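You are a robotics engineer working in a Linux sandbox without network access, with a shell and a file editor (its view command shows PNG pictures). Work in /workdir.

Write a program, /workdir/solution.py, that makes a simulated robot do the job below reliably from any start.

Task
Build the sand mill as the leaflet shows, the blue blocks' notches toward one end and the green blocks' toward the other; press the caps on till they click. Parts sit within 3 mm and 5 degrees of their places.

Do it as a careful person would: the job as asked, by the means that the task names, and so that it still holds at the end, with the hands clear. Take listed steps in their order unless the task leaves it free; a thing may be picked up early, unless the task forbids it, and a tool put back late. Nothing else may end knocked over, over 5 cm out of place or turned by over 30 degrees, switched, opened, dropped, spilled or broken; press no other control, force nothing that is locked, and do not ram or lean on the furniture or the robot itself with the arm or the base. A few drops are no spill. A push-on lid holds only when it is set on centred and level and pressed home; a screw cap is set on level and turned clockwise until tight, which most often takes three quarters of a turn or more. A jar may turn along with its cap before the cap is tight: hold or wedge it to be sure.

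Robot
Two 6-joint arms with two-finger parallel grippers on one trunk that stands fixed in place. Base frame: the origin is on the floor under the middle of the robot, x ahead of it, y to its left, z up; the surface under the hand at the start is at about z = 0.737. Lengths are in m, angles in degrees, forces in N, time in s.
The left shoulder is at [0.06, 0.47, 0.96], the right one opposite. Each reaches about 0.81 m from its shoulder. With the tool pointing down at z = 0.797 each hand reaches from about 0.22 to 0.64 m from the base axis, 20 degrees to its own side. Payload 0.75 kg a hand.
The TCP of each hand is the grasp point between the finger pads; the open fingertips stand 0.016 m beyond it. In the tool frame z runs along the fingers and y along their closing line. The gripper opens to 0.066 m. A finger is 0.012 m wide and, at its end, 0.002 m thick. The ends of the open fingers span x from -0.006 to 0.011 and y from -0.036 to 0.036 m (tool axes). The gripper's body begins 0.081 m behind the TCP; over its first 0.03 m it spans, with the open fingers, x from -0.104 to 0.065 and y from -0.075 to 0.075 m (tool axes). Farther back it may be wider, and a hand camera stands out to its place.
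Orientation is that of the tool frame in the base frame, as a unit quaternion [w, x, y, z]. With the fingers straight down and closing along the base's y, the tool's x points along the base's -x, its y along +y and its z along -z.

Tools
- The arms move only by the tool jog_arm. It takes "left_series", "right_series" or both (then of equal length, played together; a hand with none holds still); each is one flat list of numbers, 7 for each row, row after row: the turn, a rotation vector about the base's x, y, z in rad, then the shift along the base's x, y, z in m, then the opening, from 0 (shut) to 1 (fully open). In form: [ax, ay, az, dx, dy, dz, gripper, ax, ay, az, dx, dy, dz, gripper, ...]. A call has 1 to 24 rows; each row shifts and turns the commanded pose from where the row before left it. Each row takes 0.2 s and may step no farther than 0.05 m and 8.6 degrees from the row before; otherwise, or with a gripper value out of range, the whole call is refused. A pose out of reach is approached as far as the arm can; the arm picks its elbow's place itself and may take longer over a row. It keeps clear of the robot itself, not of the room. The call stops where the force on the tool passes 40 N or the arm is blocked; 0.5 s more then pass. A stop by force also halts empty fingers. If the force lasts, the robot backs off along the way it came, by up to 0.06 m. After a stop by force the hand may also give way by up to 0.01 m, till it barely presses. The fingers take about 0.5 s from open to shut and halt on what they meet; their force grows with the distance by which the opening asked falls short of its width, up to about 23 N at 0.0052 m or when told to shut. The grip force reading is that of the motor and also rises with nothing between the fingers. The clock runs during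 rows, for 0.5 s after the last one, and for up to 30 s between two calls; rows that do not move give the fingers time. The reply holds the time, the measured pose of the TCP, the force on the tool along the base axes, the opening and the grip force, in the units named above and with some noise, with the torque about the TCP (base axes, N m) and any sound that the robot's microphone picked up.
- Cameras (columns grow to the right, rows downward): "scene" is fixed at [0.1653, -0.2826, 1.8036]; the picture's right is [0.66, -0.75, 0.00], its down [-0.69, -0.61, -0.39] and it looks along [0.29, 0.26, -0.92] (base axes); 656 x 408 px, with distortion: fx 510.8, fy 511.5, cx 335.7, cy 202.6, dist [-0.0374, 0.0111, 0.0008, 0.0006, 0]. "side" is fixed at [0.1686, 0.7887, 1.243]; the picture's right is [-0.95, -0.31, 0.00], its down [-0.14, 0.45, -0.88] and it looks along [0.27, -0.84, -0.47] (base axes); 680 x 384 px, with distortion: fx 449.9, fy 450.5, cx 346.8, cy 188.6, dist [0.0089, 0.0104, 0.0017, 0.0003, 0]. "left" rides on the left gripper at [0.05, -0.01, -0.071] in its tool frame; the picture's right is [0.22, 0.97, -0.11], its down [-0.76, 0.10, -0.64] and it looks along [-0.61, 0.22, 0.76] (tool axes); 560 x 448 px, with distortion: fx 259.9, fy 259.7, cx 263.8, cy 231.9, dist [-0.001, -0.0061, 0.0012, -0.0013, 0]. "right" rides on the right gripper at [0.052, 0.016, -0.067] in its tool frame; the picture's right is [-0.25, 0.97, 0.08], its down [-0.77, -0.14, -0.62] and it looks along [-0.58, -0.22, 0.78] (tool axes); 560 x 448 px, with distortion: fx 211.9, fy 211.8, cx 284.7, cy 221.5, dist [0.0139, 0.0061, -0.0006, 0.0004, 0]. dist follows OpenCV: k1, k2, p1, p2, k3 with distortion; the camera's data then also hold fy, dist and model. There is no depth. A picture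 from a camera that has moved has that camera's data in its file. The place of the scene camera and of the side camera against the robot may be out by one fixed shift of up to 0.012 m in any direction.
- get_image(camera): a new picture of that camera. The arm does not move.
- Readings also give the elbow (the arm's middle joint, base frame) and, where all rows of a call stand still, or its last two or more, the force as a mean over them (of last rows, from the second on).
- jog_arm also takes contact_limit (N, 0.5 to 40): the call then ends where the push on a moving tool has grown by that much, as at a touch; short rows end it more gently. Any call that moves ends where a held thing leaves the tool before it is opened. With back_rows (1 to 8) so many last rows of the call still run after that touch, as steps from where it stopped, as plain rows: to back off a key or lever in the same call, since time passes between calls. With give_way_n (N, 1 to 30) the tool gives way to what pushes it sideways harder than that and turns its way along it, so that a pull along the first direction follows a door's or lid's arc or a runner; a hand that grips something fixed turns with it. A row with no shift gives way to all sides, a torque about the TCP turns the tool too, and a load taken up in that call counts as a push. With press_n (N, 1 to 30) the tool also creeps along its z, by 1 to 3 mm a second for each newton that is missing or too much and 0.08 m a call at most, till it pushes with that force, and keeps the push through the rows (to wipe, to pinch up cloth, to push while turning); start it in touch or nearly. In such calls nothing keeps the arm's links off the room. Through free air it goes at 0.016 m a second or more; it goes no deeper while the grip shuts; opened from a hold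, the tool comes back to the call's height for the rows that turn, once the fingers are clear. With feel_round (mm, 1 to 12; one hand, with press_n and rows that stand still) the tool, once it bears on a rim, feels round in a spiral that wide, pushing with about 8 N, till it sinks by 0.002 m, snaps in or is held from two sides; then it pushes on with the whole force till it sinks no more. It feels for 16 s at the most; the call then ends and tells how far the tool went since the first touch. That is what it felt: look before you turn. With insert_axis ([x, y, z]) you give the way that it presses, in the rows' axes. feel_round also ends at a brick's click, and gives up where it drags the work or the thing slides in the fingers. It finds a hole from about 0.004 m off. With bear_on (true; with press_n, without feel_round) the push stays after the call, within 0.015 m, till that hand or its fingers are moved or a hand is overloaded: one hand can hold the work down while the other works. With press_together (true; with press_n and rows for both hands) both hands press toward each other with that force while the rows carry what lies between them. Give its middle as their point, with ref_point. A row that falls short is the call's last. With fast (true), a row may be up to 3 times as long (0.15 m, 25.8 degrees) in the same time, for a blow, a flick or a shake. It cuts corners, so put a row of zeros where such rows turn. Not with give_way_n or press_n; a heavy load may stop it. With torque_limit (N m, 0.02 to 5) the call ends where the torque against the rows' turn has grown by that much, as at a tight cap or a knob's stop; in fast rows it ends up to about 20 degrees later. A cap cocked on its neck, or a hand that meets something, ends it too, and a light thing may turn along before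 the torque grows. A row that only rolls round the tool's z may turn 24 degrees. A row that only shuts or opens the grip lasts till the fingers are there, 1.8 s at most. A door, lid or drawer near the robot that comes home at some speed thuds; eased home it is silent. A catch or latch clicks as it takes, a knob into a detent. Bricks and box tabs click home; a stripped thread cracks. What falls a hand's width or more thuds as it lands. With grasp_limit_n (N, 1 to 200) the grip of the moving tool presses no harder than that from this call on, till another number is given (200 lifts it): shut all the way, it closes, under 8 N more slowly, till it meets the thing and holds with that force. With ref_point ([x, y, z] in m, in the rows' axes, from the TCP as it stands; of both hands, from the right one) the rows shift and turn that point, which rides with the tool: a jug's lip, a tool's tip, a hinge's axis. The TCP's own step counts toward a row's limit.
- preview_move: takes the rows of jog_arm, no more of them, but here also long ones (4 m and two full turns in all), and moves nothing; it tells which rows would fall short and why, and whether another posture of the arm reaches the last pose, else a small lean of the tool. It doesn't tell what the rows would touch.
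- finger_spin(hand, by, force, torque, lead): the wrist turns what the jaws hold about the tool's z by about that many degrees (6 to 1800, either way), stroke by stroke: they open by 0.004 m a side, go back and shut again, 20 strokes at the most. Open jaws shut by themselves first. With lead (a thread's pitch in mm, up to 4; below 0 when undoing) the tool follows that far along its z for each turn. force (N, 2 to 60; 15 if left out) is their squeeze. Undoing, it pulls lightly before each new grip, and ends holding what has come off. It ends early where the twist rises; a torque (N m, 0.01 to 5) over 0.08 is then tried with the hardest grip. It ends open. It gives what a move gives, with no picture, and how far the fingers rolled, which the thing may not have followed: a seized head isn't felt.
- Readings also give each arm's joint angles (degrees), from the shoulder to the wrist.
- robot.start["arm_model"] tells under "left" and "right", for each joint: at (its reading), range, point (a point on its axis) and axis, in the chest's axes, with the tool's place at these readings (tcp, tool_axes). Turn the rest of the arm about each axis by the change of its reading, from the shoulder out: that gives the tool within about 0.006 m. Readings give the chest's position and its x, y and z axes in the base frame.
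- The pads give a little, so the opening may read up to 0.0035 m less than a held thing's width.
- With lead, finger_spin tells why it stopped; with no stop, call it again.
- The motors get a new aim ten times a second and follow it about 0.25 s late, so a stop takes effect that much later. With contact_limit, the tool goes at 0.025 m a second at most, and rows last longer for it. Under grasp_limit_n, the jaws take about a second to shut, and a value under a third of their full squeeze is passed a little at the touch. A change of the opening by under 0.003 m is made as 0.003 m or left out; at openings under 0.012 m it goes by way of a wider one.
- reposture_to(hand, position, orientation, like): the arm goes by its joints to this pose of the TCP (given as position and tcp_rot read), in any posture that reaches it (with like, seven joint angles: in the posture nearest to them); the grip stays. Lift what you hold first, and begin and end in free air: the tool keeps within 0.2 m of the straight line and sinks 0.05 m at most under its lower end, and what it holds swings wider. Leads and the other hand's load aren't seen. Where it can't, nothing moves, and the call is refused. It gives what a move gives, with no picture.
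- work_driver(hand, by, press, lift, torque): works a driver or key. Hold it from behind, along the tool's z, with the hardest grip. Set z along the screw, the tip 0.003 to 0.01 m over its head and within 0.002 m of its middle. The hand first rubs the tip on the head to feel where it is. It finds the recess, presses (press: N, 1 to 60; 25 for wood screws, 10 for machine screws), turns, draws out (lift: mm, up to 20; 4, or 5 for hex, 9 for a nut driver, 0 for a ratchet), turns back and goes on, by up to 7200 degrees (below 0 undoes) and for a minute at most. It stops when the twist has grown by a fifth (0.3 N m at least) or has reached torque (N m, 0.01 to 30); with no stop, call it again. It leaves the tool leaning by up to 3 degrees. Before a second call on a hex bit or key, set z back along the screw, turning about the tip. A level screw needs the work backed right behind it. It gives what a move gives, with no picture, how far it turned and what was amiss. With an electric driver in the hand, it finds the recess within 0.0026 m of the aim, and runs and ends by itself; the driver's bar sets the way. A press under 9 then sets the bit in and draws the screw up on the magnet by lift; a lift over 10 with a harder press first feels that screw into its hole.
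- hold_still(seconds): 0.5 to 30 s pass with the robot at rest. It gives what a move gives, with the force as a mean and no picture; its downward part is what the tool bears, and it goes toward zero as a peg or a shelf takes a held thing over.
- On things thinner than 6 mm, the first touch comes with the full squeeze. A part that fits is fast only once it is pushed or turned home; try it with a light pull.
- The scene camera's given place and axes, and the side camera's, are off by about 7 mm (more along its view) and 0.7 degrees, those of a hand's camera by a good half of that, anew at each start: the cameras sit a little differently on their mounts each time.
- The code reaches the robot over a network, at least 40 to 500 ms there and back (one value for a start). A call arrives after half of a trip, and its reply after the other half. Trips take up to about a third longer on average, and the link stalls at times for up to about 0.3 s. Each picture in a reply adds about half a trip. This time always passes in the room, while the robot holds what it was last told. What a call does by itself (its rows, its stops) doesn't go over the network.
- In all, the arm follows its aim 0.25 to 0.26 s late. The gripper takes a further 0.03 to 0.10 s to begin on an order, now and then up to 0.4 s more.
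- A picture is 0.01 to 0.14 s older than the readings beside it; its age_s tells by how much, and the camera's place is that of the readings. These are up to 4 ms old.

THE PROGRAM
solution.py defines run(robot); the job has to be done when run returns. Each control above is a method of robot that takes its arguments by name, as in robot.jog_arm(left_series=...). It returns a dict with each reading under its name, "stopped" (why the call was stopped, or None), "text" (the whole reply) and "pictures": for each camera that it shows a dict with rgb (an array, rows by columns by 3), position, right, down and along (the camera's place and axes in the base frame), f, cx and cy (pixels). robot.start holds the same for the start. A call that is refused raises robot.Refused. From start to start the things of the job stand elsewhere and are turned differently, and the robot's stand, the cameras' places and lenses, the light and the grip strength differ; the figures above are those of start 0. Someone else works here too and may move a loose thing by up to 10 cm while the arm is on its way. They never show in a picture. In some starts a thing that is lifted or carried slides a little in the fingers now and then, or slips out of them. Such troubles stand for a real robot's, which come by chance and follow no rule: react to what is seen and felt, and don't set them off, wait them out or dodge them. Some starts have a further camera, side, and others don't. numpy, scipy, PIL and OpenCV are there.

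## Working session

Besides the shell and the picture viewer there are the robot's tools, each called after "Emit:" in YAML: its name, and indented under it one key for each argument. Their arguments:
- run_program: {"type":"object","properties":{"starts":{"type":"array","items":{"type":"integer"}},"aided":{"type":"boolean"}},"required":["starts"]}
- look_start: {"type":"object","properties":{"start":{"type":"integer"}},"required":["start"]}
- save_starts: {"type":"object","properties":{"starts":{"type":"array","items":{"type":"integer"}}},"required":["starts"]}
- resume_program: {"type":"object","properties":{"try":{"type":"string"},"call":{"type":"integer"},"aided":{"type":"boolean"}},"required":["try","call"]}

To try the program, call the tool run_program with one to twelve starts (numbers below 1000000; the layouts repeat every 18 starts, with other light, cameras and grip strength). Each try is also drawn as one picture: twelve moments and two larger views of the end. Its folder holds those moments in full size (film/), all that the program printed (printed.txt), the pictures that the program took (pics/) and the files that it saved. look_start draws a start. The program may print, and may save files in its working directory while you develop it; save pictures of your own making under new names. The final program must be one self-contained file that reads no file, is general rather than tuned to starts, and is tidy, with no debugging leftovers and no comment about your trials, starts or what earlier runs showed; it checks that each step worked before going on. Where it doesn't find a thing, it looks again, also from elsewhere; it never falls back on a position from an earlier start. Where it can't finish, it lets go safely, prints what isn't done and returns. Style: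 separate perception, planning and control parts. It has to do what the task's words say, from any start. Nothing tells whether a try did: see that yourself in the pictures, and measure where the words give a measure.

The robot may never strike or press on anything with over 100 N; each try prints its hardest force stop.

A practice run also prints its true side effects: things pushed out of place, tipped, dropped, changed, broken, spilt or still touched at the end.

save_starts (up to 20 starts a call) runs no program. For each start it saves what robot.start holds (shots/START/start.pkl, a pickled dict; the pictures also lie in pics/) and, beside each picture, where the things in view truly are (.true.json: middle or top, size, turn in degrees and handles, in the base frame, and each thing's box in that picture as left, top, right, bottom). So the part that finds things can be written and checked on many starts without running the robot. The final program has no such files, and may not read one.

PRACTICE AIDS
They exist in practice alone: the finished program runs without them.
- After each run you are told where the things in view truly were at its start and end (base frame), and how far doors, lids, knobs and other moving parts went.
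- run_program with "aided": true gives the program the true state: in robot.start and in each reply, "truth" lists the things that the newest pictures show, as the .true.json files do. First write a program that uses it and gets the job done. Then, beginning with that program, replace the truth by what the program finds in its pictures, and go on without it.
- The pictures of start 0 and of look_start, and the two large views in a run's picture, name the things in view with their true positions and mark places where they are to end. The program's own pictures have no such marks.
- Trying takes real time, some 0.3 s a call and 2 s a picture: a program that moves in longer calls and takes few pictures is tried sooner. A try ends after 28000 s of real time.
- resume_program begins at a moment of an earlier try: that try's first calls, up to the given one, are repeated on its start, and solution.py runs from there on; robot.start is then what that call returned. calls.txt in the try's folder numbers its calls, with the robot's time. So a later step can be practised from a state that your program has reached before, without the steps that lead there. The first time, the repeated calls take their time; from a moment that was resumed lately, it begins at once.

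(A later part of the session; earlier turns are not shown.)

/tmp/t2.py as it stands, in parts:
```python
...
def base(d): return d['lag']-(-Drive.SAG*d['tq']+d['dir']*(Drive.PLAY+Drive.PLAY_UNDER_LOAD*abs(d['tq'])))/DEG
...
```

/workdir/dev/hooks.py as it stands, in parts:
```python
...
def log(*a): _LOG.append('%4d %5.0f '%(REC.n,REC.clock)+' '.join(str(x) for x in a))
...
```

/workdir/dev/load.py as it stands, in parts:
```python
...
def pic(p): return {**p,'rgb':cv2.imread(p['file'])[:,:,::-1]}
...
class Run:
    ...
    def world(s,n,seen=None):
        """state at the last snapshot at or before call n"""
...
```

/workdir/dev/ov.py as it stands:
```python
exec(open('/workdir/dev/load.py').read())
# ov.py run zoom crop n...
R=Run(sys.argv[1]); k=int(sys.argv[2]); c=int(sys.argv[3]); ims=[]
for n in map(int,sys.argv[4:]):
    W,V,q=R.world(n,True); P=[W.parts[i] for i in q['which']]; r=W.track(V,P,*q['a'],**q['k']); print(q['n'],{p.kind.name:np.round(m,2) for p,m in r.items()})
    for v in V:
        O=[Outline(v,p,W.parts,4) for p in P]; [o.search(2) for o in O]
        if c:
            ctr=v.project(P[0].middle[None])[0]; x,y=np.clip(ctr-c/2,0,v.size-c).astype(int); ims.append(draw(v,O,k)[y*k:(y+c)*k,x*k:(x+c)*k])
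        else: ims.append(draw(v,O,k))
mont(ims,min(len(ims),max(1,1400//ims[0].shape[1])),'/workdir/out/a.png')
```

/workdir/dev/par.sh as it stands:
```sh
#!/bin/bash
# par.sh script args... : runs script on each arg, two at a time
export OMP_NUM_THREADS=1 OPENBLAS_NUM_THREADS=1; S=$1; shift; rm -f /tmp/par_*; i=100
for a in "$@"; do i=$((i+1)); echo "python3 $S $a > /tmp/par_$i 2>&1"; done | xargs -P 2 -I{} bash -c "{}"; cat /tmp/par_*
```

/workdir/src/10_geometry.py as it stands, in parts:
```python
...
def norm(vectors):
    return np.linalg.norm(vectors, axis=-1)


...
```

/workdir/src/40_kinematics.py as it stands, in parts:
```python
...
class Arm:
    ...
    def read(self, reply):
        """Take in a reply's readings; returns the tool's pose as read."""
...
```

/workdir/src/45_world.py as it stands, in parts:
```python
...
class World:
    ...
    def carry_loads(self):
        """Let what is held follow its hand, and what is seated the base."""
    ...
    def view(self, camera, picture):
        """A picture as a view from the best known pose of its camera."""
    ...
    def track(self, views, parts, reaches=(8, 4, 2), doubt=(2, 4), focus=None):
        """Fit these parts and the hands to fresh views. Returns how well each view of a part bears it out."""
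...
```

View /workdir/out/a.png

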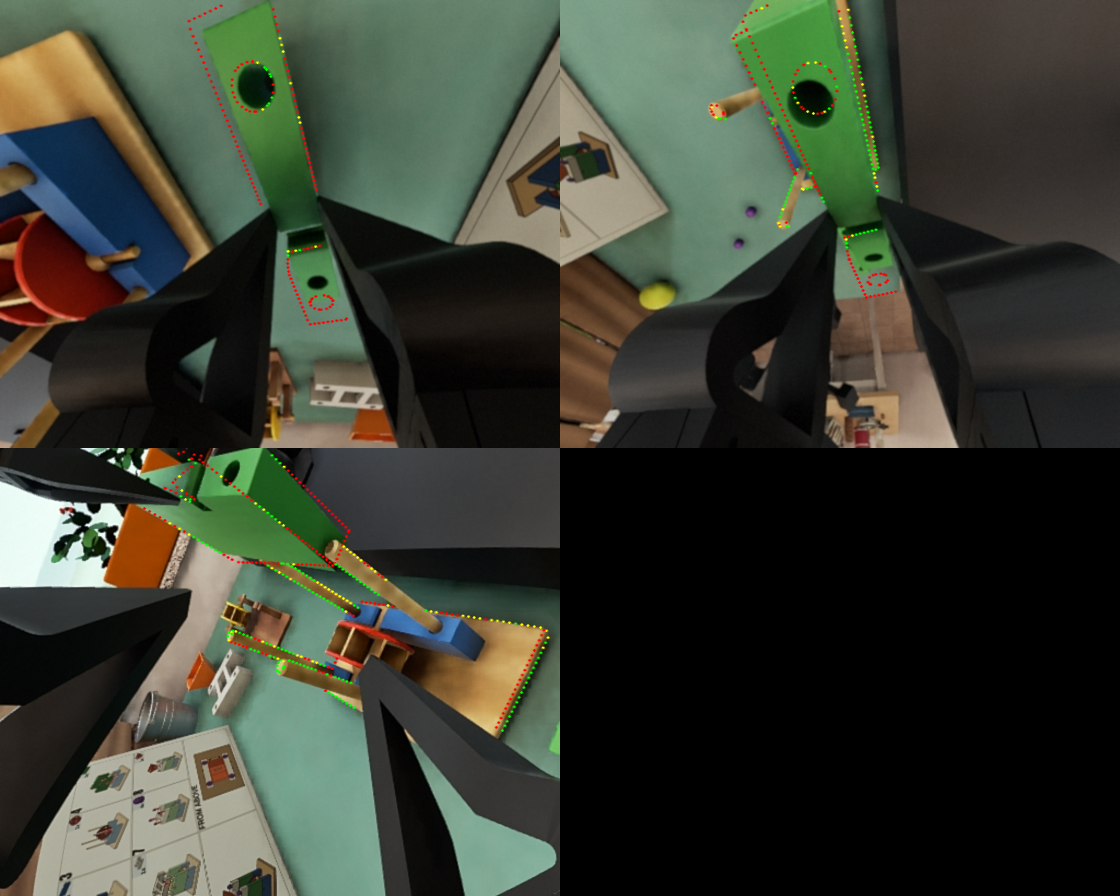

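```bash
cd /workdir && cat src/30_views*
```

```text
# =====================================================================================
# Perception: pictures, and fitting the shapes to their edges
# =====================================================================================

class View(Posed):
    """A picture with its lens and the pose of its camera (x right, y down, z ahead)."""

    def __init__(self, picture, earlier_tints=()):
        axes = np.stack([picture[name] for name in ("right", "down", "along")], 1)
        super().__init__(pose(Rotation.from_matrix(axes).as_matrix(), picture["position"]))
        self.image = picture["rgb"].astype(np.float32)
        self.size = np.array(self.image.shape[1::-1])
        self.focal = np.array([picture["f"], picture.get("fy", picture["f"])])
        self.middle = np.array([picture["cx"], picture["cy"]])
        self.distortion = np.array(picture.get("dist", np.zeros(5)), float)
        self.clear = np.ones(self.image.shape[:2], np.uint8)
        self.table_tint = table_tint(self._over_table(), earlier_tints)
        self.paint_maps = {}
        self.robot = []                   # the robot's bodies when the picture was taken
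        self.arm = self.angles = None     # the arm that bore the camera, and its readings then

    def _over_table(self):
        """A sample of the colours seen toward the middle of the table."""
        pixels = np.mgrid[4:self.size[0]:8, 4:self.size[1]:8].reshape(2, -1).T
        eye, rays = self.frame[:3, 3], self.rays(pixels)
        x, y, _ = (eye + rays * (eye[2] - TABLE_LEVEL) / np.maximum(-rays[:, 2:], 1e-3)).T
        columns, rows = pixels[(x > 0.22) & (x < 0.68) & (abs(y) < 0.55)].T
        return self.image[rows, columns]

    def project(self, points):
        """Pixels of points in the base frame; far outside the picture for those behind it."""
        local = (points - self.frame[:3, 3]) @ self.frame[:3, :3]
        flat = local[..., :2] / np.maximum(local[..., 2:], 1e-4)
        x, y = flat[..., 0], flat[..., 1]
        k1, k2, p1, p2, k3 = self.distortion
        r2 = x * x + y * y
        bend = flat * (r2 * (k1 + r2 * (k2 + r2 * k3)))[..., None] + np.stack(
            [2 * p1 * x * y + p2 * (r2 + 2 * x * x), p1 * (r2 + 2 * y * y) + 2 * p2 * x * y], -1)
        return (flat + bend * (r2 < 3.5)[..., None]) * self.focal + self.middle

    def rays(self, pixels):
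        flat = (np.asarray(pixels, float).reshape(-1, 1, 2) - self.middle) / self.focal
        flat = cv2.undistortPoints(flat, np.eye(3), self.distortion)[:, 0]
        return unit(np.column_stack([flat, np.ones(len(flat))])) @ self.frame[:3, :3].T

    def shows(self, pixels):
        """Which pixels lie in the picture, clear of the camera's own fingers."""
        inside = np.all((pixels > 3) & (pixels < self.size - 4), -1)
        index = np.where(inside[..., None], pixels + 0.5, 0).astype(int)
        return inside & (self.clear[index[..., 1], index[..., 0]] > 0)

    def colours(self, pixels):
        return cv2.remap(self.image, pixels.astype(np.float32), None, cv2.INTER_CUBIC,
                         borderMode=cv2.BORDER_REPLICATE).clip(0, 255)

    def paint_map(self, paint):
        """From 0 to 1, where the picture shows the paint."""
        if paint not in self.paint_maps:
            smooth = cv2.GaussianBlur(self.image, (0, 0), 0.7)
            self.paint_maps[paint] = (likeness(smooth, paint, self.table_tint) * self.clear).astype(np.float16)
        return self.paint_maps[paint]

    def bare_table(self):
        return cv2.erode((self.paint_map(TABLE) > 0.4).astype(np.uint8), np.ones((3, 3), np.uint8))

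    def sample(self, picture, points):
        """A map's values where points appear; 0 for those that don't."""
        pixels = self.project(points)
        shown = self.shows(pixels)
        index = np.where(shown[..., None], pixels + 0.5, 0).astype(int)
        return picture[index[..., 1], index[..., 0]].astype(np.float32) * shown

    def covered(self, bodies, margin):
        """The pixels that bodies cover, and so many more around them."""
        mask = np.zeros(self.image.shape[:2], np.uint8)
        for body in bodies:
            for solid in body.shape.solids:
                pixels = self.project(body.place(solid.corners)).clip(-20000, 20000)
                if abs(pixels).max() < 20000:
                    cv2.fillConvexPoly(mask, cv2.convexHull(pixels.round().astype(np.int32)), 1)
        return cv2.dilate(mask, np.ones((2 * margin + 1,) * 2, np.uint8))


def trace(bodies, origin, rays):
    """What each ray meets first: distance, index of the body, paint (-1: none) and normal."""
    depth = np.full(len(rays), np.inf)
    owner, paint = np.full((2, len(rays)), -1)
    normal = np.zeros((len(rays), 3))
    for index, body in enumerate(bodies):
        axes = body.frame[:3, :3]
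        start, local = (origin - body.frame[:3, 3]) @ axes / body.scale, rays @ axes
        offsets = np.array([solid.centre for solid in body.shape.solids]) - start
        radii = np.array([solid.radius for solid in body.shape.solids])
        along = (local @ offsets.T).max(0, initial=0.0)
        for solid in itertools.compress(body.shape.solids, norm(offsets) ** 2 - along ** 2 < radii ** 2):
            met, distance, face = solid.hit(start, local)
            first = distance * body.scale < depth[met]
            met = met[first]
            depth[met], normal[met] = distance[first] * body.scale, face[first] @ axes.T
            owner[met], paint[met] = index, solid.paint
    return depth, owner, paint, normal


class Outline:
    """Points along those edges of a body that a view should show, and where it shows them."""

    def __init__(self, view, body, bodies, spacing):
        self.view, self.body = view, body
        bodies = [body] + [other for other in bodies + view.robot if other is not body]
        self.points, self.tangents = self._sample(spacing)
        eye = view.frame[:3, 3]
        sight = self.places() - eye
        across = unit(np.cross(sight, self.tangents @ body.frame[:3, :3].T)) * 0.6 / view.focal[0]
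        rays = unit(np.vstack([unit(sight) - across, unit(sight) + across]))
        depth, owner, paint, normal = (np.stack(np.split(found, 2)) for found in trace(bodies, eye, rays))
        beyond = (depth - norm(sight)) / norm(sight) * view.focal[0]
        own = (owner == 0) & (abs(beyond) < 4)
        crease = np.sum(normal[0] * normal[1], 1) < 0.6
        step = (beyond.max(0) > 12) | (paint[0] != paint[1])
        keep = own.any(0) & (beyond.min(0) > -4) & (crease | step)
        keep &= ~np.isin(paint, (BLACK, OTHER)).all(0)
        self.points, self.tangents = self.points[keep], self.tangents[keep]
        self.paints, self.leniency = paint[:, keep], np.where(owner == 0, 0.05, 0.4)[:, keep]
        self.found, self.normals = np.zeros((2, len(self.points), 2))
        self.quality = np.zeros(len(self.points))

    def _sample(self, spacing):
        view, body = self.view, self.body
        solids = [solid for solid in body.shape.solids if solid.paint != OTHER]
        edges = np.vstack([solid.edges for solid in solids])
        normals = np.vstack([solid.edge_normals for solid in solids])
        eye = (view.frame[:3, 3] - body.frame[:3, 3]) @ body.frame[:3, :3] / body.scale
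        facing = np.einsum("ekj,ej->ek", normals, eye - edges[:, 0]) > 0
        sharp = np.sum(normals[:, 0] * normals[:, 1], 1) < 0.75
        edges = edges[(facing[:, 0] != facing[:, 1]) | (sharp & facing.any(1))]
        ranges = norm(edges - eye)
        spans = norm(np.diff(unit(edges - eye), axis=1)[:, 0]) * view.focal[0] / spacing
        ends = np.cumsum(spans)
        marks = np.arange(0.5, spans.sum(), max(1.0, spans.sum() * spacing / 2700))
        index = np.searchsorted(ends, marks)
        part = 1 - (ends[index] - marks) / spans[index]
        part = part * ranges[index, 0] / (part * ranges[index, 0] + (1 - part) * ranges[index, 1])
        runs = edges[index, 1] - edges[index, 0]
        points = edges[index, 0] + part[:, None] * runs
        shown = view.shows(view.project(body.place(points)))
        return points[shown], unit(runs[shown])

    def places(self):
        return self.body.place(self.points)

    def search(self, reach):
        """Look up to so many pixels across each edge for a step between the right colours."""
        if not len(self.points):
            return
        view, places = self.view, self.places()
        pixels = view.project(places)
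        along = unit(view.project(places + 1e-5 * self.tangents @ self.body.frame[:3, :3].T) - pixels)
        self.normals = np.column_stack([-along[:, 1], along[:, 0]])
        offsets = np.arange(-int(2 * reach) - 4, int(2 * reach) + 5) / 2
        line = pixels[:, None] + offsets[:, None] * self.normals[:, None]
        colour = np.mean([view.colours(line + side * along[:, None]) for side in (-1, 0, 1)], 0)
        change = colour[:, 2:] - colour[:, :-2]
        slope = np.sqrt((change @ (0.3, 0.59, 0.11)) ** 2 + 0.15 * np.sum(change ** 2, -1))
        before, here, after = slope[:, 2:-4], slope[:, 3:-3], slope[:, 4:-2]
        score = (here >= before) & (here > after) * view.shows(line[:, 4:-4])
        score = score * here ** 2 / (here ** 2 + 16) * (here / (here.max(1, keepdims=True) + 1e-6)) ** 0.5
        for side, beside in enumerate((colour[:, 1:-7], colour[:, 7:-1])):
            paint, opposite = self.paints[side], self.paints[1 - side]
            known = (paint >= 0) & (paint != OTHER)
            alike = likeness(beside, np.where(known, paint, opposite)[:, None], view.table_tint)
            alike = np.where(known[:, None], alike, 1 - alike)
            score = score * (alike + (1 - alike) * self.leniency[side][:, None])
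        best = (score * np.exp(-0.5 * (offsets[4:-4] / reach) ** 2)).argmax(1)
        pick = np.arange(len(best)), best
        peak = (before - after)[pick] / np.minimum((before - 2 * here + after)[pick], -1e-6) / 4
        self.found = pixels + (offsets[4:-4][best] + peak.clip(-0.25, 0.25))[:, None] * self.normals
        self.quality = score[pick] * np.where(self.paints[0] == self.paints[1], 0.5, 1.0)

    def misses(self):
        return np.sum((self.found - self.view.project(self.places())) * self.normals, 1)

    def gradients(self):
        """How each point's pixel moves across its edge for a shift of the point."""
        local = (self.places() - self.view.frame[:3, 3]) @ self.view.frame[:3, :3]
        depth = np.maximum(local[:, 2:], 5 * MM)
        lateral = self.normals * self.view.focal / depth
        ahead = -np.sum(lateral * local[:, :2] / depth, 1)
        return np.column_stack([lateral, ahead]) @ self.view.frame[:3, :3].T

    def confirmed(self):
        """For each point on a border between two colours, whether the picture bears it out."""
        borders = self.paints[0] != self.paints[1]
        leeway = 0.75 + 0.4 * MM * norm(self.gradients())
        return ((abs(self.misses()) < leeway) & (self.quality > 0.15))[borders]

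    def match(self):
        """The share of the borders that the picture bears out; low also if there are few."""
        confirmed = self.confirmed()
        return confirmed.sum() / (len(confirmed) + 3)


class Belief:
    """What is known of some things besides the pictures: misses() should be about 0, give or take 1."""

    def __init__(self, things, misses):
        self.things, self.misses = things, misses

    def rows(self, slots, width):
        before = self.misses()
        rows = np.zeros((len(before), width))
        for thing in (thing for thing in self.things if thing in slots):
            for column, step in enumerate(1e-6 * np.eye(thing.freedom), slots[thing].start):
                thing.nudge(step)
                rows[:, column] = (before - self.misses()) / 1e-6
                thing.nudge(-step)
        return rows


def spreads(turns, shifts):
    return np.concatenate([np.ones(3) * turns * DEG, np.ones(3) * shifts * MM])


def near_values(numbers, values, spread):
    return Belief([numbers], lambda: (values - numbers.values) / spread)


def near_pose(thing, frame, spread, anchor=None):
    """That a thing is near a pose, which may be given in an anchor's frame."""
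    if anchor is None:
        return Belief([thing], lambda: twist_between(thing.frame, frame) / spread)
    return Belief([thing, anchor], lambda: twist_between(inverse(anchor.frame) @ thing.frame, frame) / spread)


def edge_rows(outline, slots, width, tolerance, focus):
    """An outline's least-squares rows. Stray points count little, and a long outline's errors are partly shared."""
    misses, gradients, places = outline.misses(), outline.gradients(), outline.places()
    stress = np.ones(len(places)) if focus is None else 0.03 + 1 / (1 + (norm(places - focus) / (35 * MM)) ** 4)
    noise = 0.9 * tolerance * np.sqrt(1 + stress.sum() / 100)
    weights = np.sqrt(outline.quality * stress) / (1 + (misses / tolerance) ** 2) / noise
    rows = np.zeros((len(misses), width))
    for thing, sign in ((outline.body, 1), (outline.view, -1)):
        if thing in slots:
            rows[:, slots[thing]] = sign * np.hstack([np.cross(places - thing.frame[:3, 3], gradients), gradients])
    if outline.body.size in slots:
        rows[:, slots[outline.body.size].start] = np.sum(gradients * (places - outline.body.frame[:3, 3]), 1)
    return rows * weights[:, None], misses * weights


def fit(pairs, bodies, beliefs, reaches=(8, 4, 2), focus=None):
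    """Change the first thing of each belief till the edges match for each pair of a view and a body.

    The bodies hide one another. With a focus, the edges near that point count most. Returns the pairs' outlines.
    """
    slots, width = {}, 0
    for thing in dict.fromkeys(belief.things[0] for belief in beliefs):
        slots[thing] = slice(width, width + thing.freedom)
        width += thing.freedom
    for reach in reaches:
        outlines = [Outline(view, body, bodies, 3.0 if focus is None else 1.5) for view, body in pairs]
        for outline in outlines:
            outline.search(reach)
        known = np.vstack([belief.rows(slots, width) for belief in beliefs])
        for tolerance in reach * np.array([0.9, 0.6, 0.4, 0.3]):
            seen = [edge_rows(outline, slots, width, tolerance, focus) for outline in outlines if len(outline.points)]
            rows = np.vstack([known] + [rows for rows, _ in seen])
            misses = np.concatenate([belief.misses() for belief in beliefs] + [misses for _, misses in seen])
            step = np.linalg.solve(rows.T @ rows, rows.T @ misses)
            for thing, slot in slots.items():
                thing.nudge(step[slot])
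    return outlines
```

```bash
cd /workdir && export OMP_NUM_THREADS=1 OPENBLAS_NUM_THREADS=1; for r in 4 109 113 114 117; do echo == $r; awk '/TRANSFER base/{f=1} /TRANSFER [^b]|TRANSFER bl|TRANSFER br/{f=0} f' runs/018_start$r/log.txt | grep -E "TRANSFER|see|grip 0" | cut -c1-150 | head -14; done; python3 dev/ov.py 18_113 1 0 91; cp out/a.png out/b.png;  python3 dev/ov.py 18_114 1 0 99 130; python3 -c "
import cv2,numpy as np
a=cv2.imread('out/a.png');b=cv2.imread('out/b.png');cv2.imwrite('out/a.png',np.hstack([b,a]))"
```

```text
== 4
  53 87 TRANSFER base left table cost 6.4 from [509.4 -50.9] to [395. -50.] spot [46. -36. 45.] tilt 45 lean 0
  55 123 see l bas 97 d[-0.1 -0.3 0.9] e[1.1 8. -1.5]1.0 slack[0. -0.1 0.4]
  57 125 see l bas 93 d[0.1 0.2 -0.2] e[1.3 7.8 -1.5]1.1 slack[-0. -0. 0.7]
  59 127 see l bas 67 d[0.1 -0. -0.5] e[1.3 7.3 -1.6]1.1 slack[0. 0. 1.1]
  62 131 grip 0.0 -> 8.5
  66 136 see lss bas 15/23/22 d[8. 6. -5.7] e[-14.7 13.9 -1.5]-19.0 slack[0.3 -0.3 0.4]
  69 140 see l bas 43 d[0.5 -0. 0. ] e[-14.7 13.9 -1.5]-18.6 slack[0.2 -0.2 -0.1]
== 109
  52 105 TRANSFER base right table cost 4.0 from [483.8 -49. ] to [415.5 -64.6] spot [46. 36. 45.] tilt 44 lean 0
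  54 143 see r bas 81 d[0.1 3.5 0.2] e[1.3 2.3 -2.4]-0.0 slack[-0.3 -0. 1.1]
  56 145 see r bas 76 d[0.2 -0.9 0.2] e[0.4 2.4 -2.3]0.2 slack[-0.1 -0. 1.1]
  58 149 grip 0.0 -> 8.4
  62 155 see rss bas 35/15/39 d[12.3 10.3 7.5] e[4.1 -17. -2.3]-14.0 slack[0.6 0.1 1.4]
  65 160 see r bas 45 d[0.5 -2.1 -0. ] e[2.1 -17. -2.3]-13.4 slack[0.6 0.1 0.9]
  67 160 TRANSFER base right table cost 2.6 from [427.1 -60. ] to [370. -75.] spot [46. 36. 45.] tilt 45 lean 0
  69 170 see r bas 30 d[0.3 -0.8 0.1] e[1.3 -17. -2.3]-13.2 slack[0.1 -0. 0.2]
  71 172 see r bas 35 d[0.7 0.2 0.1] e[1.5 -16.9 -2.3]-12.5 slack[0. -0. 0.5]
  72 175 grip 0.0 -> 8.1
  76 180 see rss bas 18/22/22 d[-0.3 -0.8 -1. ] e[-20.3 -39.8 -2.3]-45.9 slack[-0.3 0.2 -0.3]
  79 186 see r bas 42 d[-0.4 0.2 0.5] e[-19.1 -39.3 -2.3]-46.3 slack[-0.3 0.1 -0.3]
== 113
  86 181 TRANSFER base right table cost 1.0 from [405.7 -169.4] to [320. 0.] spot [-46. -36. 45.] tilt 45 lean 0
  91 199 see r bas 12 d[-0. 1.1 1.1] e[55.8 -78.2 -0.3]-0.3 slack[-0.1 -0.1 -0. ]
 107 231 TRANSFER base right table cost 1.0 from [348. -90.6] to [320. 0.] spot [-46. -36. 45.] tilt 45 lean 0
 109 240 see r bas 81 d[-0.2 0.8 -1.2] e[-2.2 -1.7 -0.3]-0.1 slack[-0.1 0.1 1. ]
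 111 242 see r bas 69 d[0.1 -0.2 -0.1] e[-2.3 -1.8 -0.3]0.0 slack[-0. 0.1 1.3]
 112 244 grip 0.0 -> 9.3
 116 250 see rss bas 94/93/73 d[-2.9 4. 0.3] e[-1.8 -0.6 -0.4]-0.4 slack[-0.1 0.6 1.7]
 119 254 see r bas 95 d[0. 0.5 -0.1] e[-1.3 -0.7 -0.3]-0.3 slack[-0.1 0.4 1.5]
== 114
  88 197 TRANSFER base right table cost 6.3 from [500.8 -167.8] to [437.3 -97.1] spot [46. -36. 45.] tilt 44 lean 0
  91 208 see r bas 96 d[-0.2 0.5 -0.2] e[-5.8 2. -1.9]0.2 slack[-0. 0. 0.8]
  93 211 see r bas 96 d[0. -0.2 0.4] e[-6. 2.4 -1.9]0.2 slack[-0. -0. 1.6]
  95 214 grip 0.0 -> 10.0
  99 220 see rss bas 18/19/12 d[0.9 -7.3 0.7] e[11.6 11.6 -1.8]-22.1 slack[0.1 0.1 1.3]
 102 225 see r bas 10 d[0.9 -0.6 0.6] e[11. 12.3 -1.8]-21.2 slack[0.1 0. 0.9]
 120 271 TRANSFER base right table cost 20.5 from [415.2 -111.3] to [345. -25.] spot [46. -36. 45.] tilt 45 lean 0
 122 278 see r bas 94 d[-0.1 0.7 -0.1] e[-6. 1.6 -1.9]0.2 slack[-0.1 0. 1.4]
 124 281 see r bas 95 d[-0.1 -0.6 -0. ] e[-6.6 1.5 -1.9]0.0 slack[0. 0. 1.5]
 125 283 grip 0.0 -> 9.6
 130 291 see rss bas 17/10/6 d[-3.5 1.8 0.5] e[25.6 -2.8 -4.8]-34.2 slack[0.5 -0.1 1.2]
 133 299 see r bas 12 d[0.4 1.2 -0.2] e[25.8 -1. -1.8]-33.8 slack[0.2 -0. 0.9]
 149 336 TRANSFER base left table cost 2.3 from [325.6 -24.5] to [320. -25.] spot [-46. -36. 45.] tilt 60 lean 0
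 152 349 see l bas 80 d[0.2 1. 1.5] e[-6.4 3. -1.9]0.7 slack[-0.1 -0.1 1.3]
== 117
  53 87 TRANSFER base right table cost 2.2 from [294.2 -220.4] to [295. -75.] spot [46. 36. 45.] tilt 45 lean 0
  55 122 see r bas 96 d[0.1 0.6 0.3] e[1.8 -1.1 -2. ]0.7 slack[-0.1 -0. 0.5]
  57 124 see r bas 95 d[-0.1 -0.1 -0.1] e[1.7 -1.2 -2. ]0.6 slack[-0. -0. 0.8]
  59 125 see r bas 94 d[-0. -0.5 -0.4] e[1.2 -1.6 -2. ]0.6 slack[0. 0. 1.]
  60 127 grip 0.0 -> 10.0
  65 135 see rss bas 12/47/21 d[12.1 -14.2 1.7] e[18.6 48.9 -1.9]-45.1 slack[0.5 0.2 1. ]
  68 138 see r bas 16 d[-0.1 -2.1 -1.3] e[17.4 46.6 -1.9]-45.3 slack[0.5 0.2 0.7]
  84 170 TRANSFER base right table cost 2.6 from [263.1 -125.1] to [295. -75.] spot [46. -36. 45.] tilt 60 lean 0
  86 178 see r bas 88 d[-0.1 0.1 0. ] e[1.2 -2.1 -2. ]0.1 slack[-0. -0. 1.3]
  88 180 see r bas 84 d[0.4 0.3 -0.2] e[1.5 -2.3 -1.9]0.6 slack[-0. 0. 1.3]
  89 182 grip 0.0 -> 10.0
  93 187 see rss bas 15/17/28 d[9. -6.6 7.5] e[26.1 -13.6 -1.9]-26.9 slack[0.1 -0.2 0.6]
  96 190 see r bas 29 d[0.7 -1.8 0.5] e[25.3 -13.1 -1.9]-26.3 slack[0.2 -0.2 0.3]
 112 222 TRANSFER base right table cost 3.0 from [259.8 -55.9] to [295. -75.] spot [46. 36. 45.] tilt 45 lean 0
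91 {'base': array([0.12])}
99 {'base': array([0.19, 0.21, 0.13])}
130 {'base': array([0.12, 0.16, 0.11])}Traceback (most recent call last):
  File "<string>", line 3, in <module>
    a=cv2.imread('out/a.png');b=cv2.imread('out/b.png');cv2.imwrite('out/a.png',np.hstack([b,a]))
                                                                                ~~~~~~~~~^^^^^^^
    return _nx.concatenate(arrs, 1, dtype=dtype, casting=casting)
           ~~~~~~~~~~~~~~~^^^^^^^^^^^^^^^^^^^^^^^^^^^^^^^^^^^^^^^
ValueError: all the input array dimensions except for the concatenation axis must match exactly, but along dimension 0, the array at index 0 has size 448 and the array at index 1 has size 1344
```

View /workdir/out/a.png

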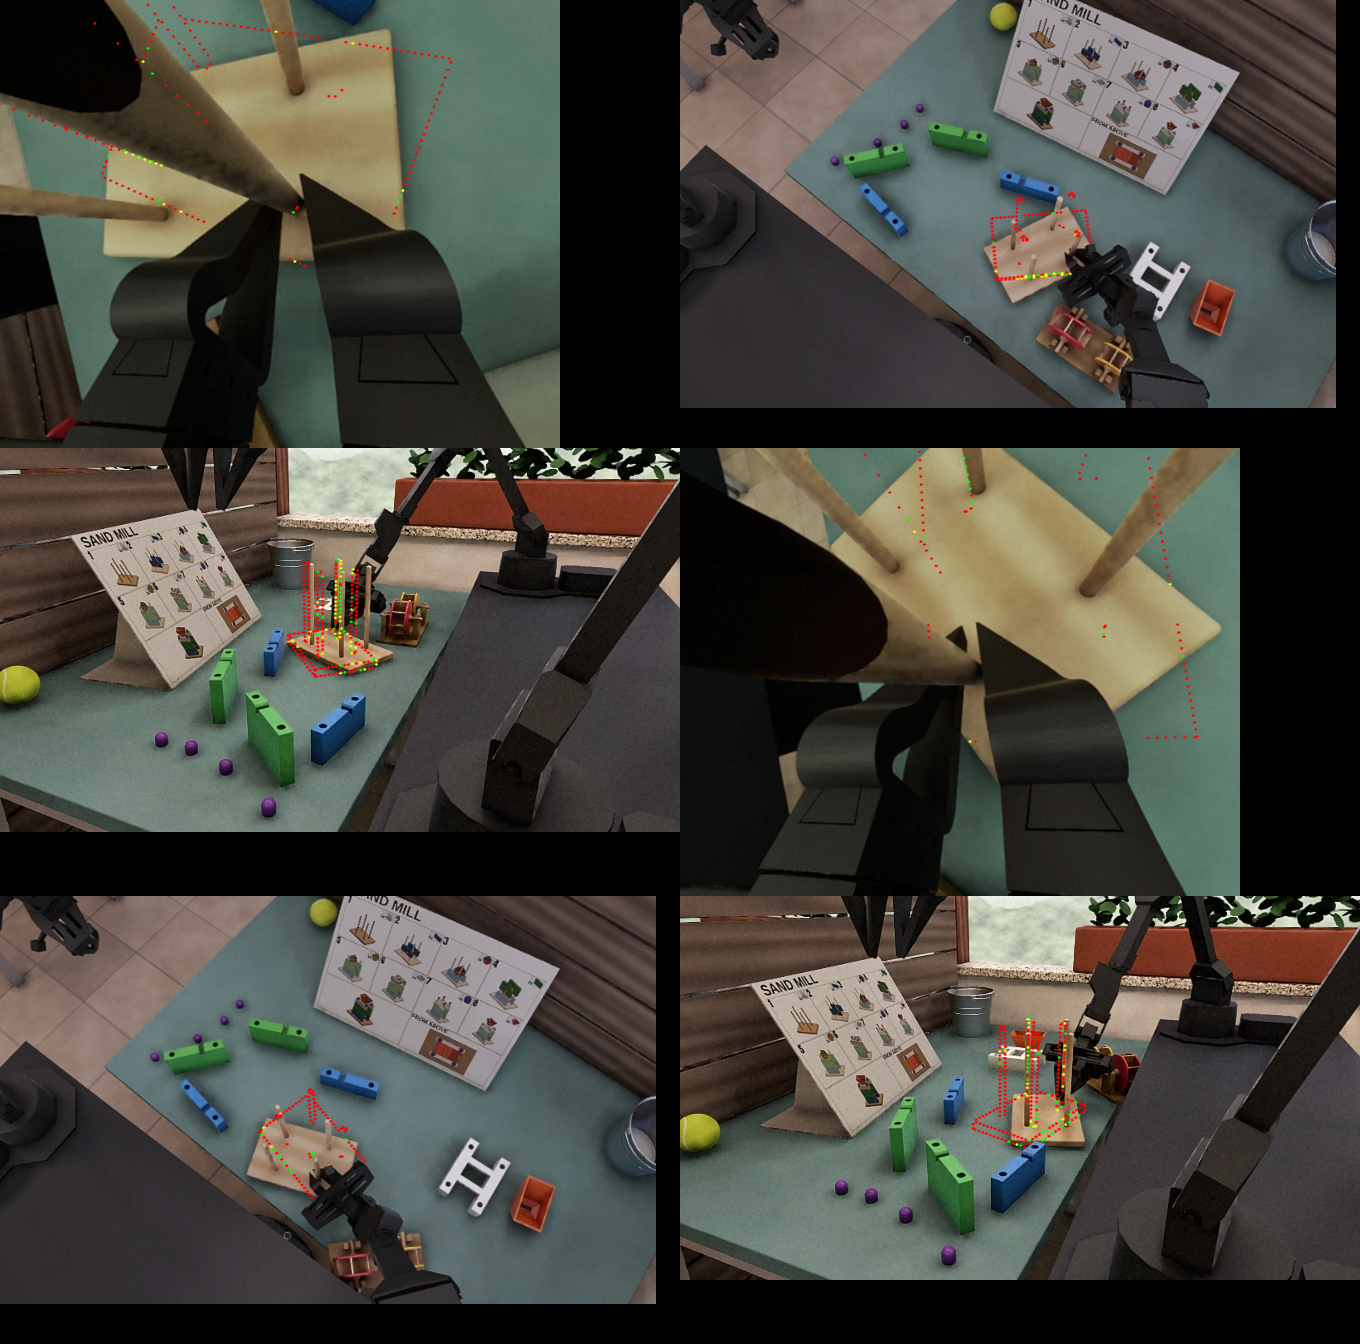

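```bash
cd /workdir && cp -r src old/src_ctx7a && cat src/40_kinematics* | sed -n 40,115p && grep -n "^def \|^class " src/10_geometry.py && sed -n '/^def shifted/,/^def twist_between/p' src/10_geometry.py; grep -n "PINCH\|FINGERTIP" src/20_shapes.py
```

```text
    return np.stack([waist, lean - crook, elbow + crook,
                     np.arctan2(rest[..., 1, 2], rest[..., 0, 2]),
                     np.arccos(rest[..., 2, 2].clip(-1, 1)),
                     np.arctan2(rest[..., 2, 1], -rest[..., 2, 0])], -1)


def weight_torques(frames):
    """What each joint bears of the arm's own weight, in N m."""
    centres = [carry(frame, centre[None])[..., 0, :] for frame, centre in zip(frames, LINK_CENTRES)]
    torques = []
    for joint, (frame, axis) in enumerate(zip(frames, JOINT_AXES)):
        moment = sum(mass * (centre - frame[..., :3, 3]) for mass, centre in zip(LINK_MASSES[joint:], centres[joint:]))
        torques.append(np.sum(np.cross(moment, -9.81 * UP) * frame[..., :3, axis], -1))
    return np.stack(torques, -1)


class Arm:
    """What is known of an arm: its readings, how far they are out, and what it holds."""

    ERROR_SPREADS = np.repeat([1 * DEG, 4 * MM, 1.2 * DEG, 2.5 * DEG, 0.3 * DEG, 1.5 * MM], 3)

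    def __init__(self, name, start):
        self.name = name
        self.side = 1 if name == "left" else -1
        self.park = np.array([-10 * self.side, -20, 100, 0, 85, 0]) * DEG
        self.shoulder = pose(None, (0.06, 0.47 * self.side, 0.96))
        self.errors = Numbers(*np.zeros(18))    # of the shoulder's pose, the joints' zeros, the tool's pose
        self.slack = np.zeros(6)                # what the last look found beyond these errors
        self.lens = View(start["pictures"][name])
        self.mount = inverse(self.read(start)) @ self.lens.frame
        self.load = self.hold = None            # the part in the fingers and its pose in the tool's frame

    def read(self, reply):
        """Take in a reply's readings; returns the tool's pose as read."""
        read = np.array(reply[self.name + "_joint angles"])[[0, 1, 3, 4, 5, 6]] * DEG
        angles = read * (-self.side, 1, 1, -self.side, 1, -self.side)
        frames = link_frames(self.shoulder, angles)
        position = np.array(reply[self.name + "_position"])
        self.angles = angles + np.linalg.pinv(jacobian(frames, position)[3:]) @ (position - frames[-1][:3, 3])
        self.opening = reply[self.name + "_grip_width"]
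        return pose(Rotation.from_quat(np.roll(reply[self.name + "_tcp_rot"], -1)).as_matrix(), position)

    def frames(self, angles):
        shoulder, zeros, tool = self.errors.values.reshape(3, 6)
        frames = link_frames(twisted(self.shoulder, shoulder), angles + zeros)
        return frames[:-1] + [twisted(frames[-1] @ twisted(pose(), tool), self.slack)]

    def tool(self, angles=None):
        return self.frames(self.angles if angles is None else angles)[-1]

    def solve(self, tools):
        """The joints' readings at which the tool truly has these poses; NaN where it can't."""
        shoulder, zeros, tool = self.errors.values.reshape(3, 6)
        flanges = twisted(tools, -self.slack) @ inverse(twisted(pose(), tool))
        angles = solve_joints(twisted(self.shoulder, shoulder), flanges) - zeros
        return np.where(np.all((angles > JOINT_LOW) & (angles < JOINT_HIGH), -1, keepdims=True), angles, np.nan)

    def hand(self, tools, opening):
        """The fingers, the palm and the camera, for a tool pose or a stack of them."""
        fingers = [Body(shape, tools @ pose(None, np.multiply.outer(opening, (0, sign / 2, 0))))
                   for shape, sign in zip(FINGERS, SIGNS)]
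        return fingers + [Body(PALM, tools), Body(CAMERAS[self.side], tools)]

    def bodies(self, angles=None, opening=None):
        frames = self.frames(self.angles if angles is None else angles)
        hand = self.hand(frames[-1], self.opening if opening is None else opening)
        return hand + [Body(FOREARM, frames[2]), Body(UPPER_ARM, frames[1])]

    def aim_camera(self, eyes, target, rolls):
        """Tool poses that put the camera at the eyes and show the target clear above the fingers."""
        ahead = unit(target - eyes)
        across = unit(np.cross(UP, target - self.shoulder[:3, 3]))
        across = unit(np.cross(UP, ahead) + 0.1 * across)
        down = unit(np.cross(ahead, across))
        axes = np.stack([np.cross(down, ahead), down, ahead], -1) @ turn(2, rolls) @ turn(0, -23 * DEG)
        return pose(axes, eyes) @ inverse(self.mount)
24:def pose(rotation=None, position=(0.0, 0.0, 0.0)):
32:def turn(axis, angle):
44:def inverse(frame):
49:def carry(frame, points):
54:def shifted(frame, offset):
58:def twisted(frame, twist):
63:def twist_between(start, end):
69:def norm(vectors):
73:def unit(vectors):
77:def heading(frame):
81:def wrap(angle, period=2 * np.pi):
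85:class Solid:
116:def box(xs, ys, zs, paint):
120:def prism(outline, ys, paint):
124:def lathe(profile, paint, at=(0, 0, 0), axis=2, sides=24):
131:class Shape:
175:class Numbers:
186:class Posed:
198:class Body(Posed):
def shifted(frame, offset):
    return pose(frame[..., :3, :3], frame[..., :3, 3] + offset)


def twisted(frame, twist):
    return pose(Rotation.from_rotvec(twist[..., :3]).as_matrix() @ frame[..., :3, :3],
                frame[..., :3, 3] + twist[..., 3:])


def twist_between(start, end):
105:FINGERTIP = np.array([(7.8, 0, 16), (-1.9, 0, 16)]) * MM
106:PINCH = np.array([3, 0, 10]) * MM
```

```bash
cd /workdir && export OMP_NUM_THREADS=1 OPENBLAS_NUM_THREADS=1; cat > dev/t_fix.py <<'E'
exec(open('/workdir/dev/load.py').read())
# base match in the fixed cameras at each refresh
for r in sys.argv[1:]:
    R=Run(r); out=[]
    for q in R.snaps:
        if q.get('step')!='seize': continue
        W,_,_=R.world(q['n'],False); n=q['n']; V=[]
        while R.log[n-1][0]=='get_image' and R.log[n-1][1]['camera'] in W.fixed_cameras:
            c=R.log[n-1][1]['camera']; V.append(W.view(c,pic(R.log[n-1][2]['pictures'][c]))); n-=1
        if not V: continue
        W.carry_loads(); f=W.base.frame
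        m=W.track(V,[W.base])[W.base]; out.append('/'.join('%d'%(100*x) for x in m)+'(%.0f)'%(norm(W.base.frame[:3,3]-f[:3,3])*1000))
    print(r,*out)
E
dev/par.sh dev/t_fix.py 18_4 18_108 18_109 18_110 18_113 18_114 18_115 18_117
```

```text
18_4 82/87(1) 21/26(3) 39/37(5) 59/49(8) 76/71(2)
18_108 95/84(1) 93/77(2) 95/84(1) 95/82(1) 67/91(1) 92/77(1) 91/50(1) 91/75(0) 92/72(0) 91/69(0) 61/88(1) 50/86(1) 90/55(0) 50/90(1) 90/51(1) 43/86(0)
18_109 80/84(1) 19/36(2) 19/45(5) 19/37(1) 21/26(4) 15/6(2) 20/17(1) 14/25(3) 20/37(4) 12/20(3)
18_110 79/70(1) 87/64(1) 76/73(0) 85/60(1) 80/71(1) 82/70(1) 74/69(1) 81/57(0) 77/71(1) 78/69(1)
18_113 76/72(1) 65/72(1) 72/62(1) 90/76(1) 88/78(1) 87/67(1) 88/75(0) 80/67(1) 87/70(0) 76/69(0) 60/59(1) 52/76(2) 49/54(2) 54/56(2) 80/43(3) 74/48(5)
18_114 72/83(1) 70/77(1) 72/80(1) 80/53(1) 78/80(0) 76/66(0) 78/52(1) 68/53(1) 61/72(1) 61/77(1) 48/70(1) 46/64(1) 40/67(1) 37/72(0) 39/73(1)
18_115 81/74(1) 74/71(1) 79/56(1) 50/77(1) 56/69(1) 76/71(0) 60/56(1) 40/63(0) 66/53(1) 43(2) 50/48(1) 46/38(1) 36/35(1) 57/33(0)
18_117 82/93(1) 84/91(1) 88/76(2) 82/61(1) 81/83(2) 80(2) 82/87(1) 84/85(1) 84(1) 82(1) 62/89(0) 93/66(1) 89/55(1) 91/50(1) 57/89(1) 66/86(2)
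```

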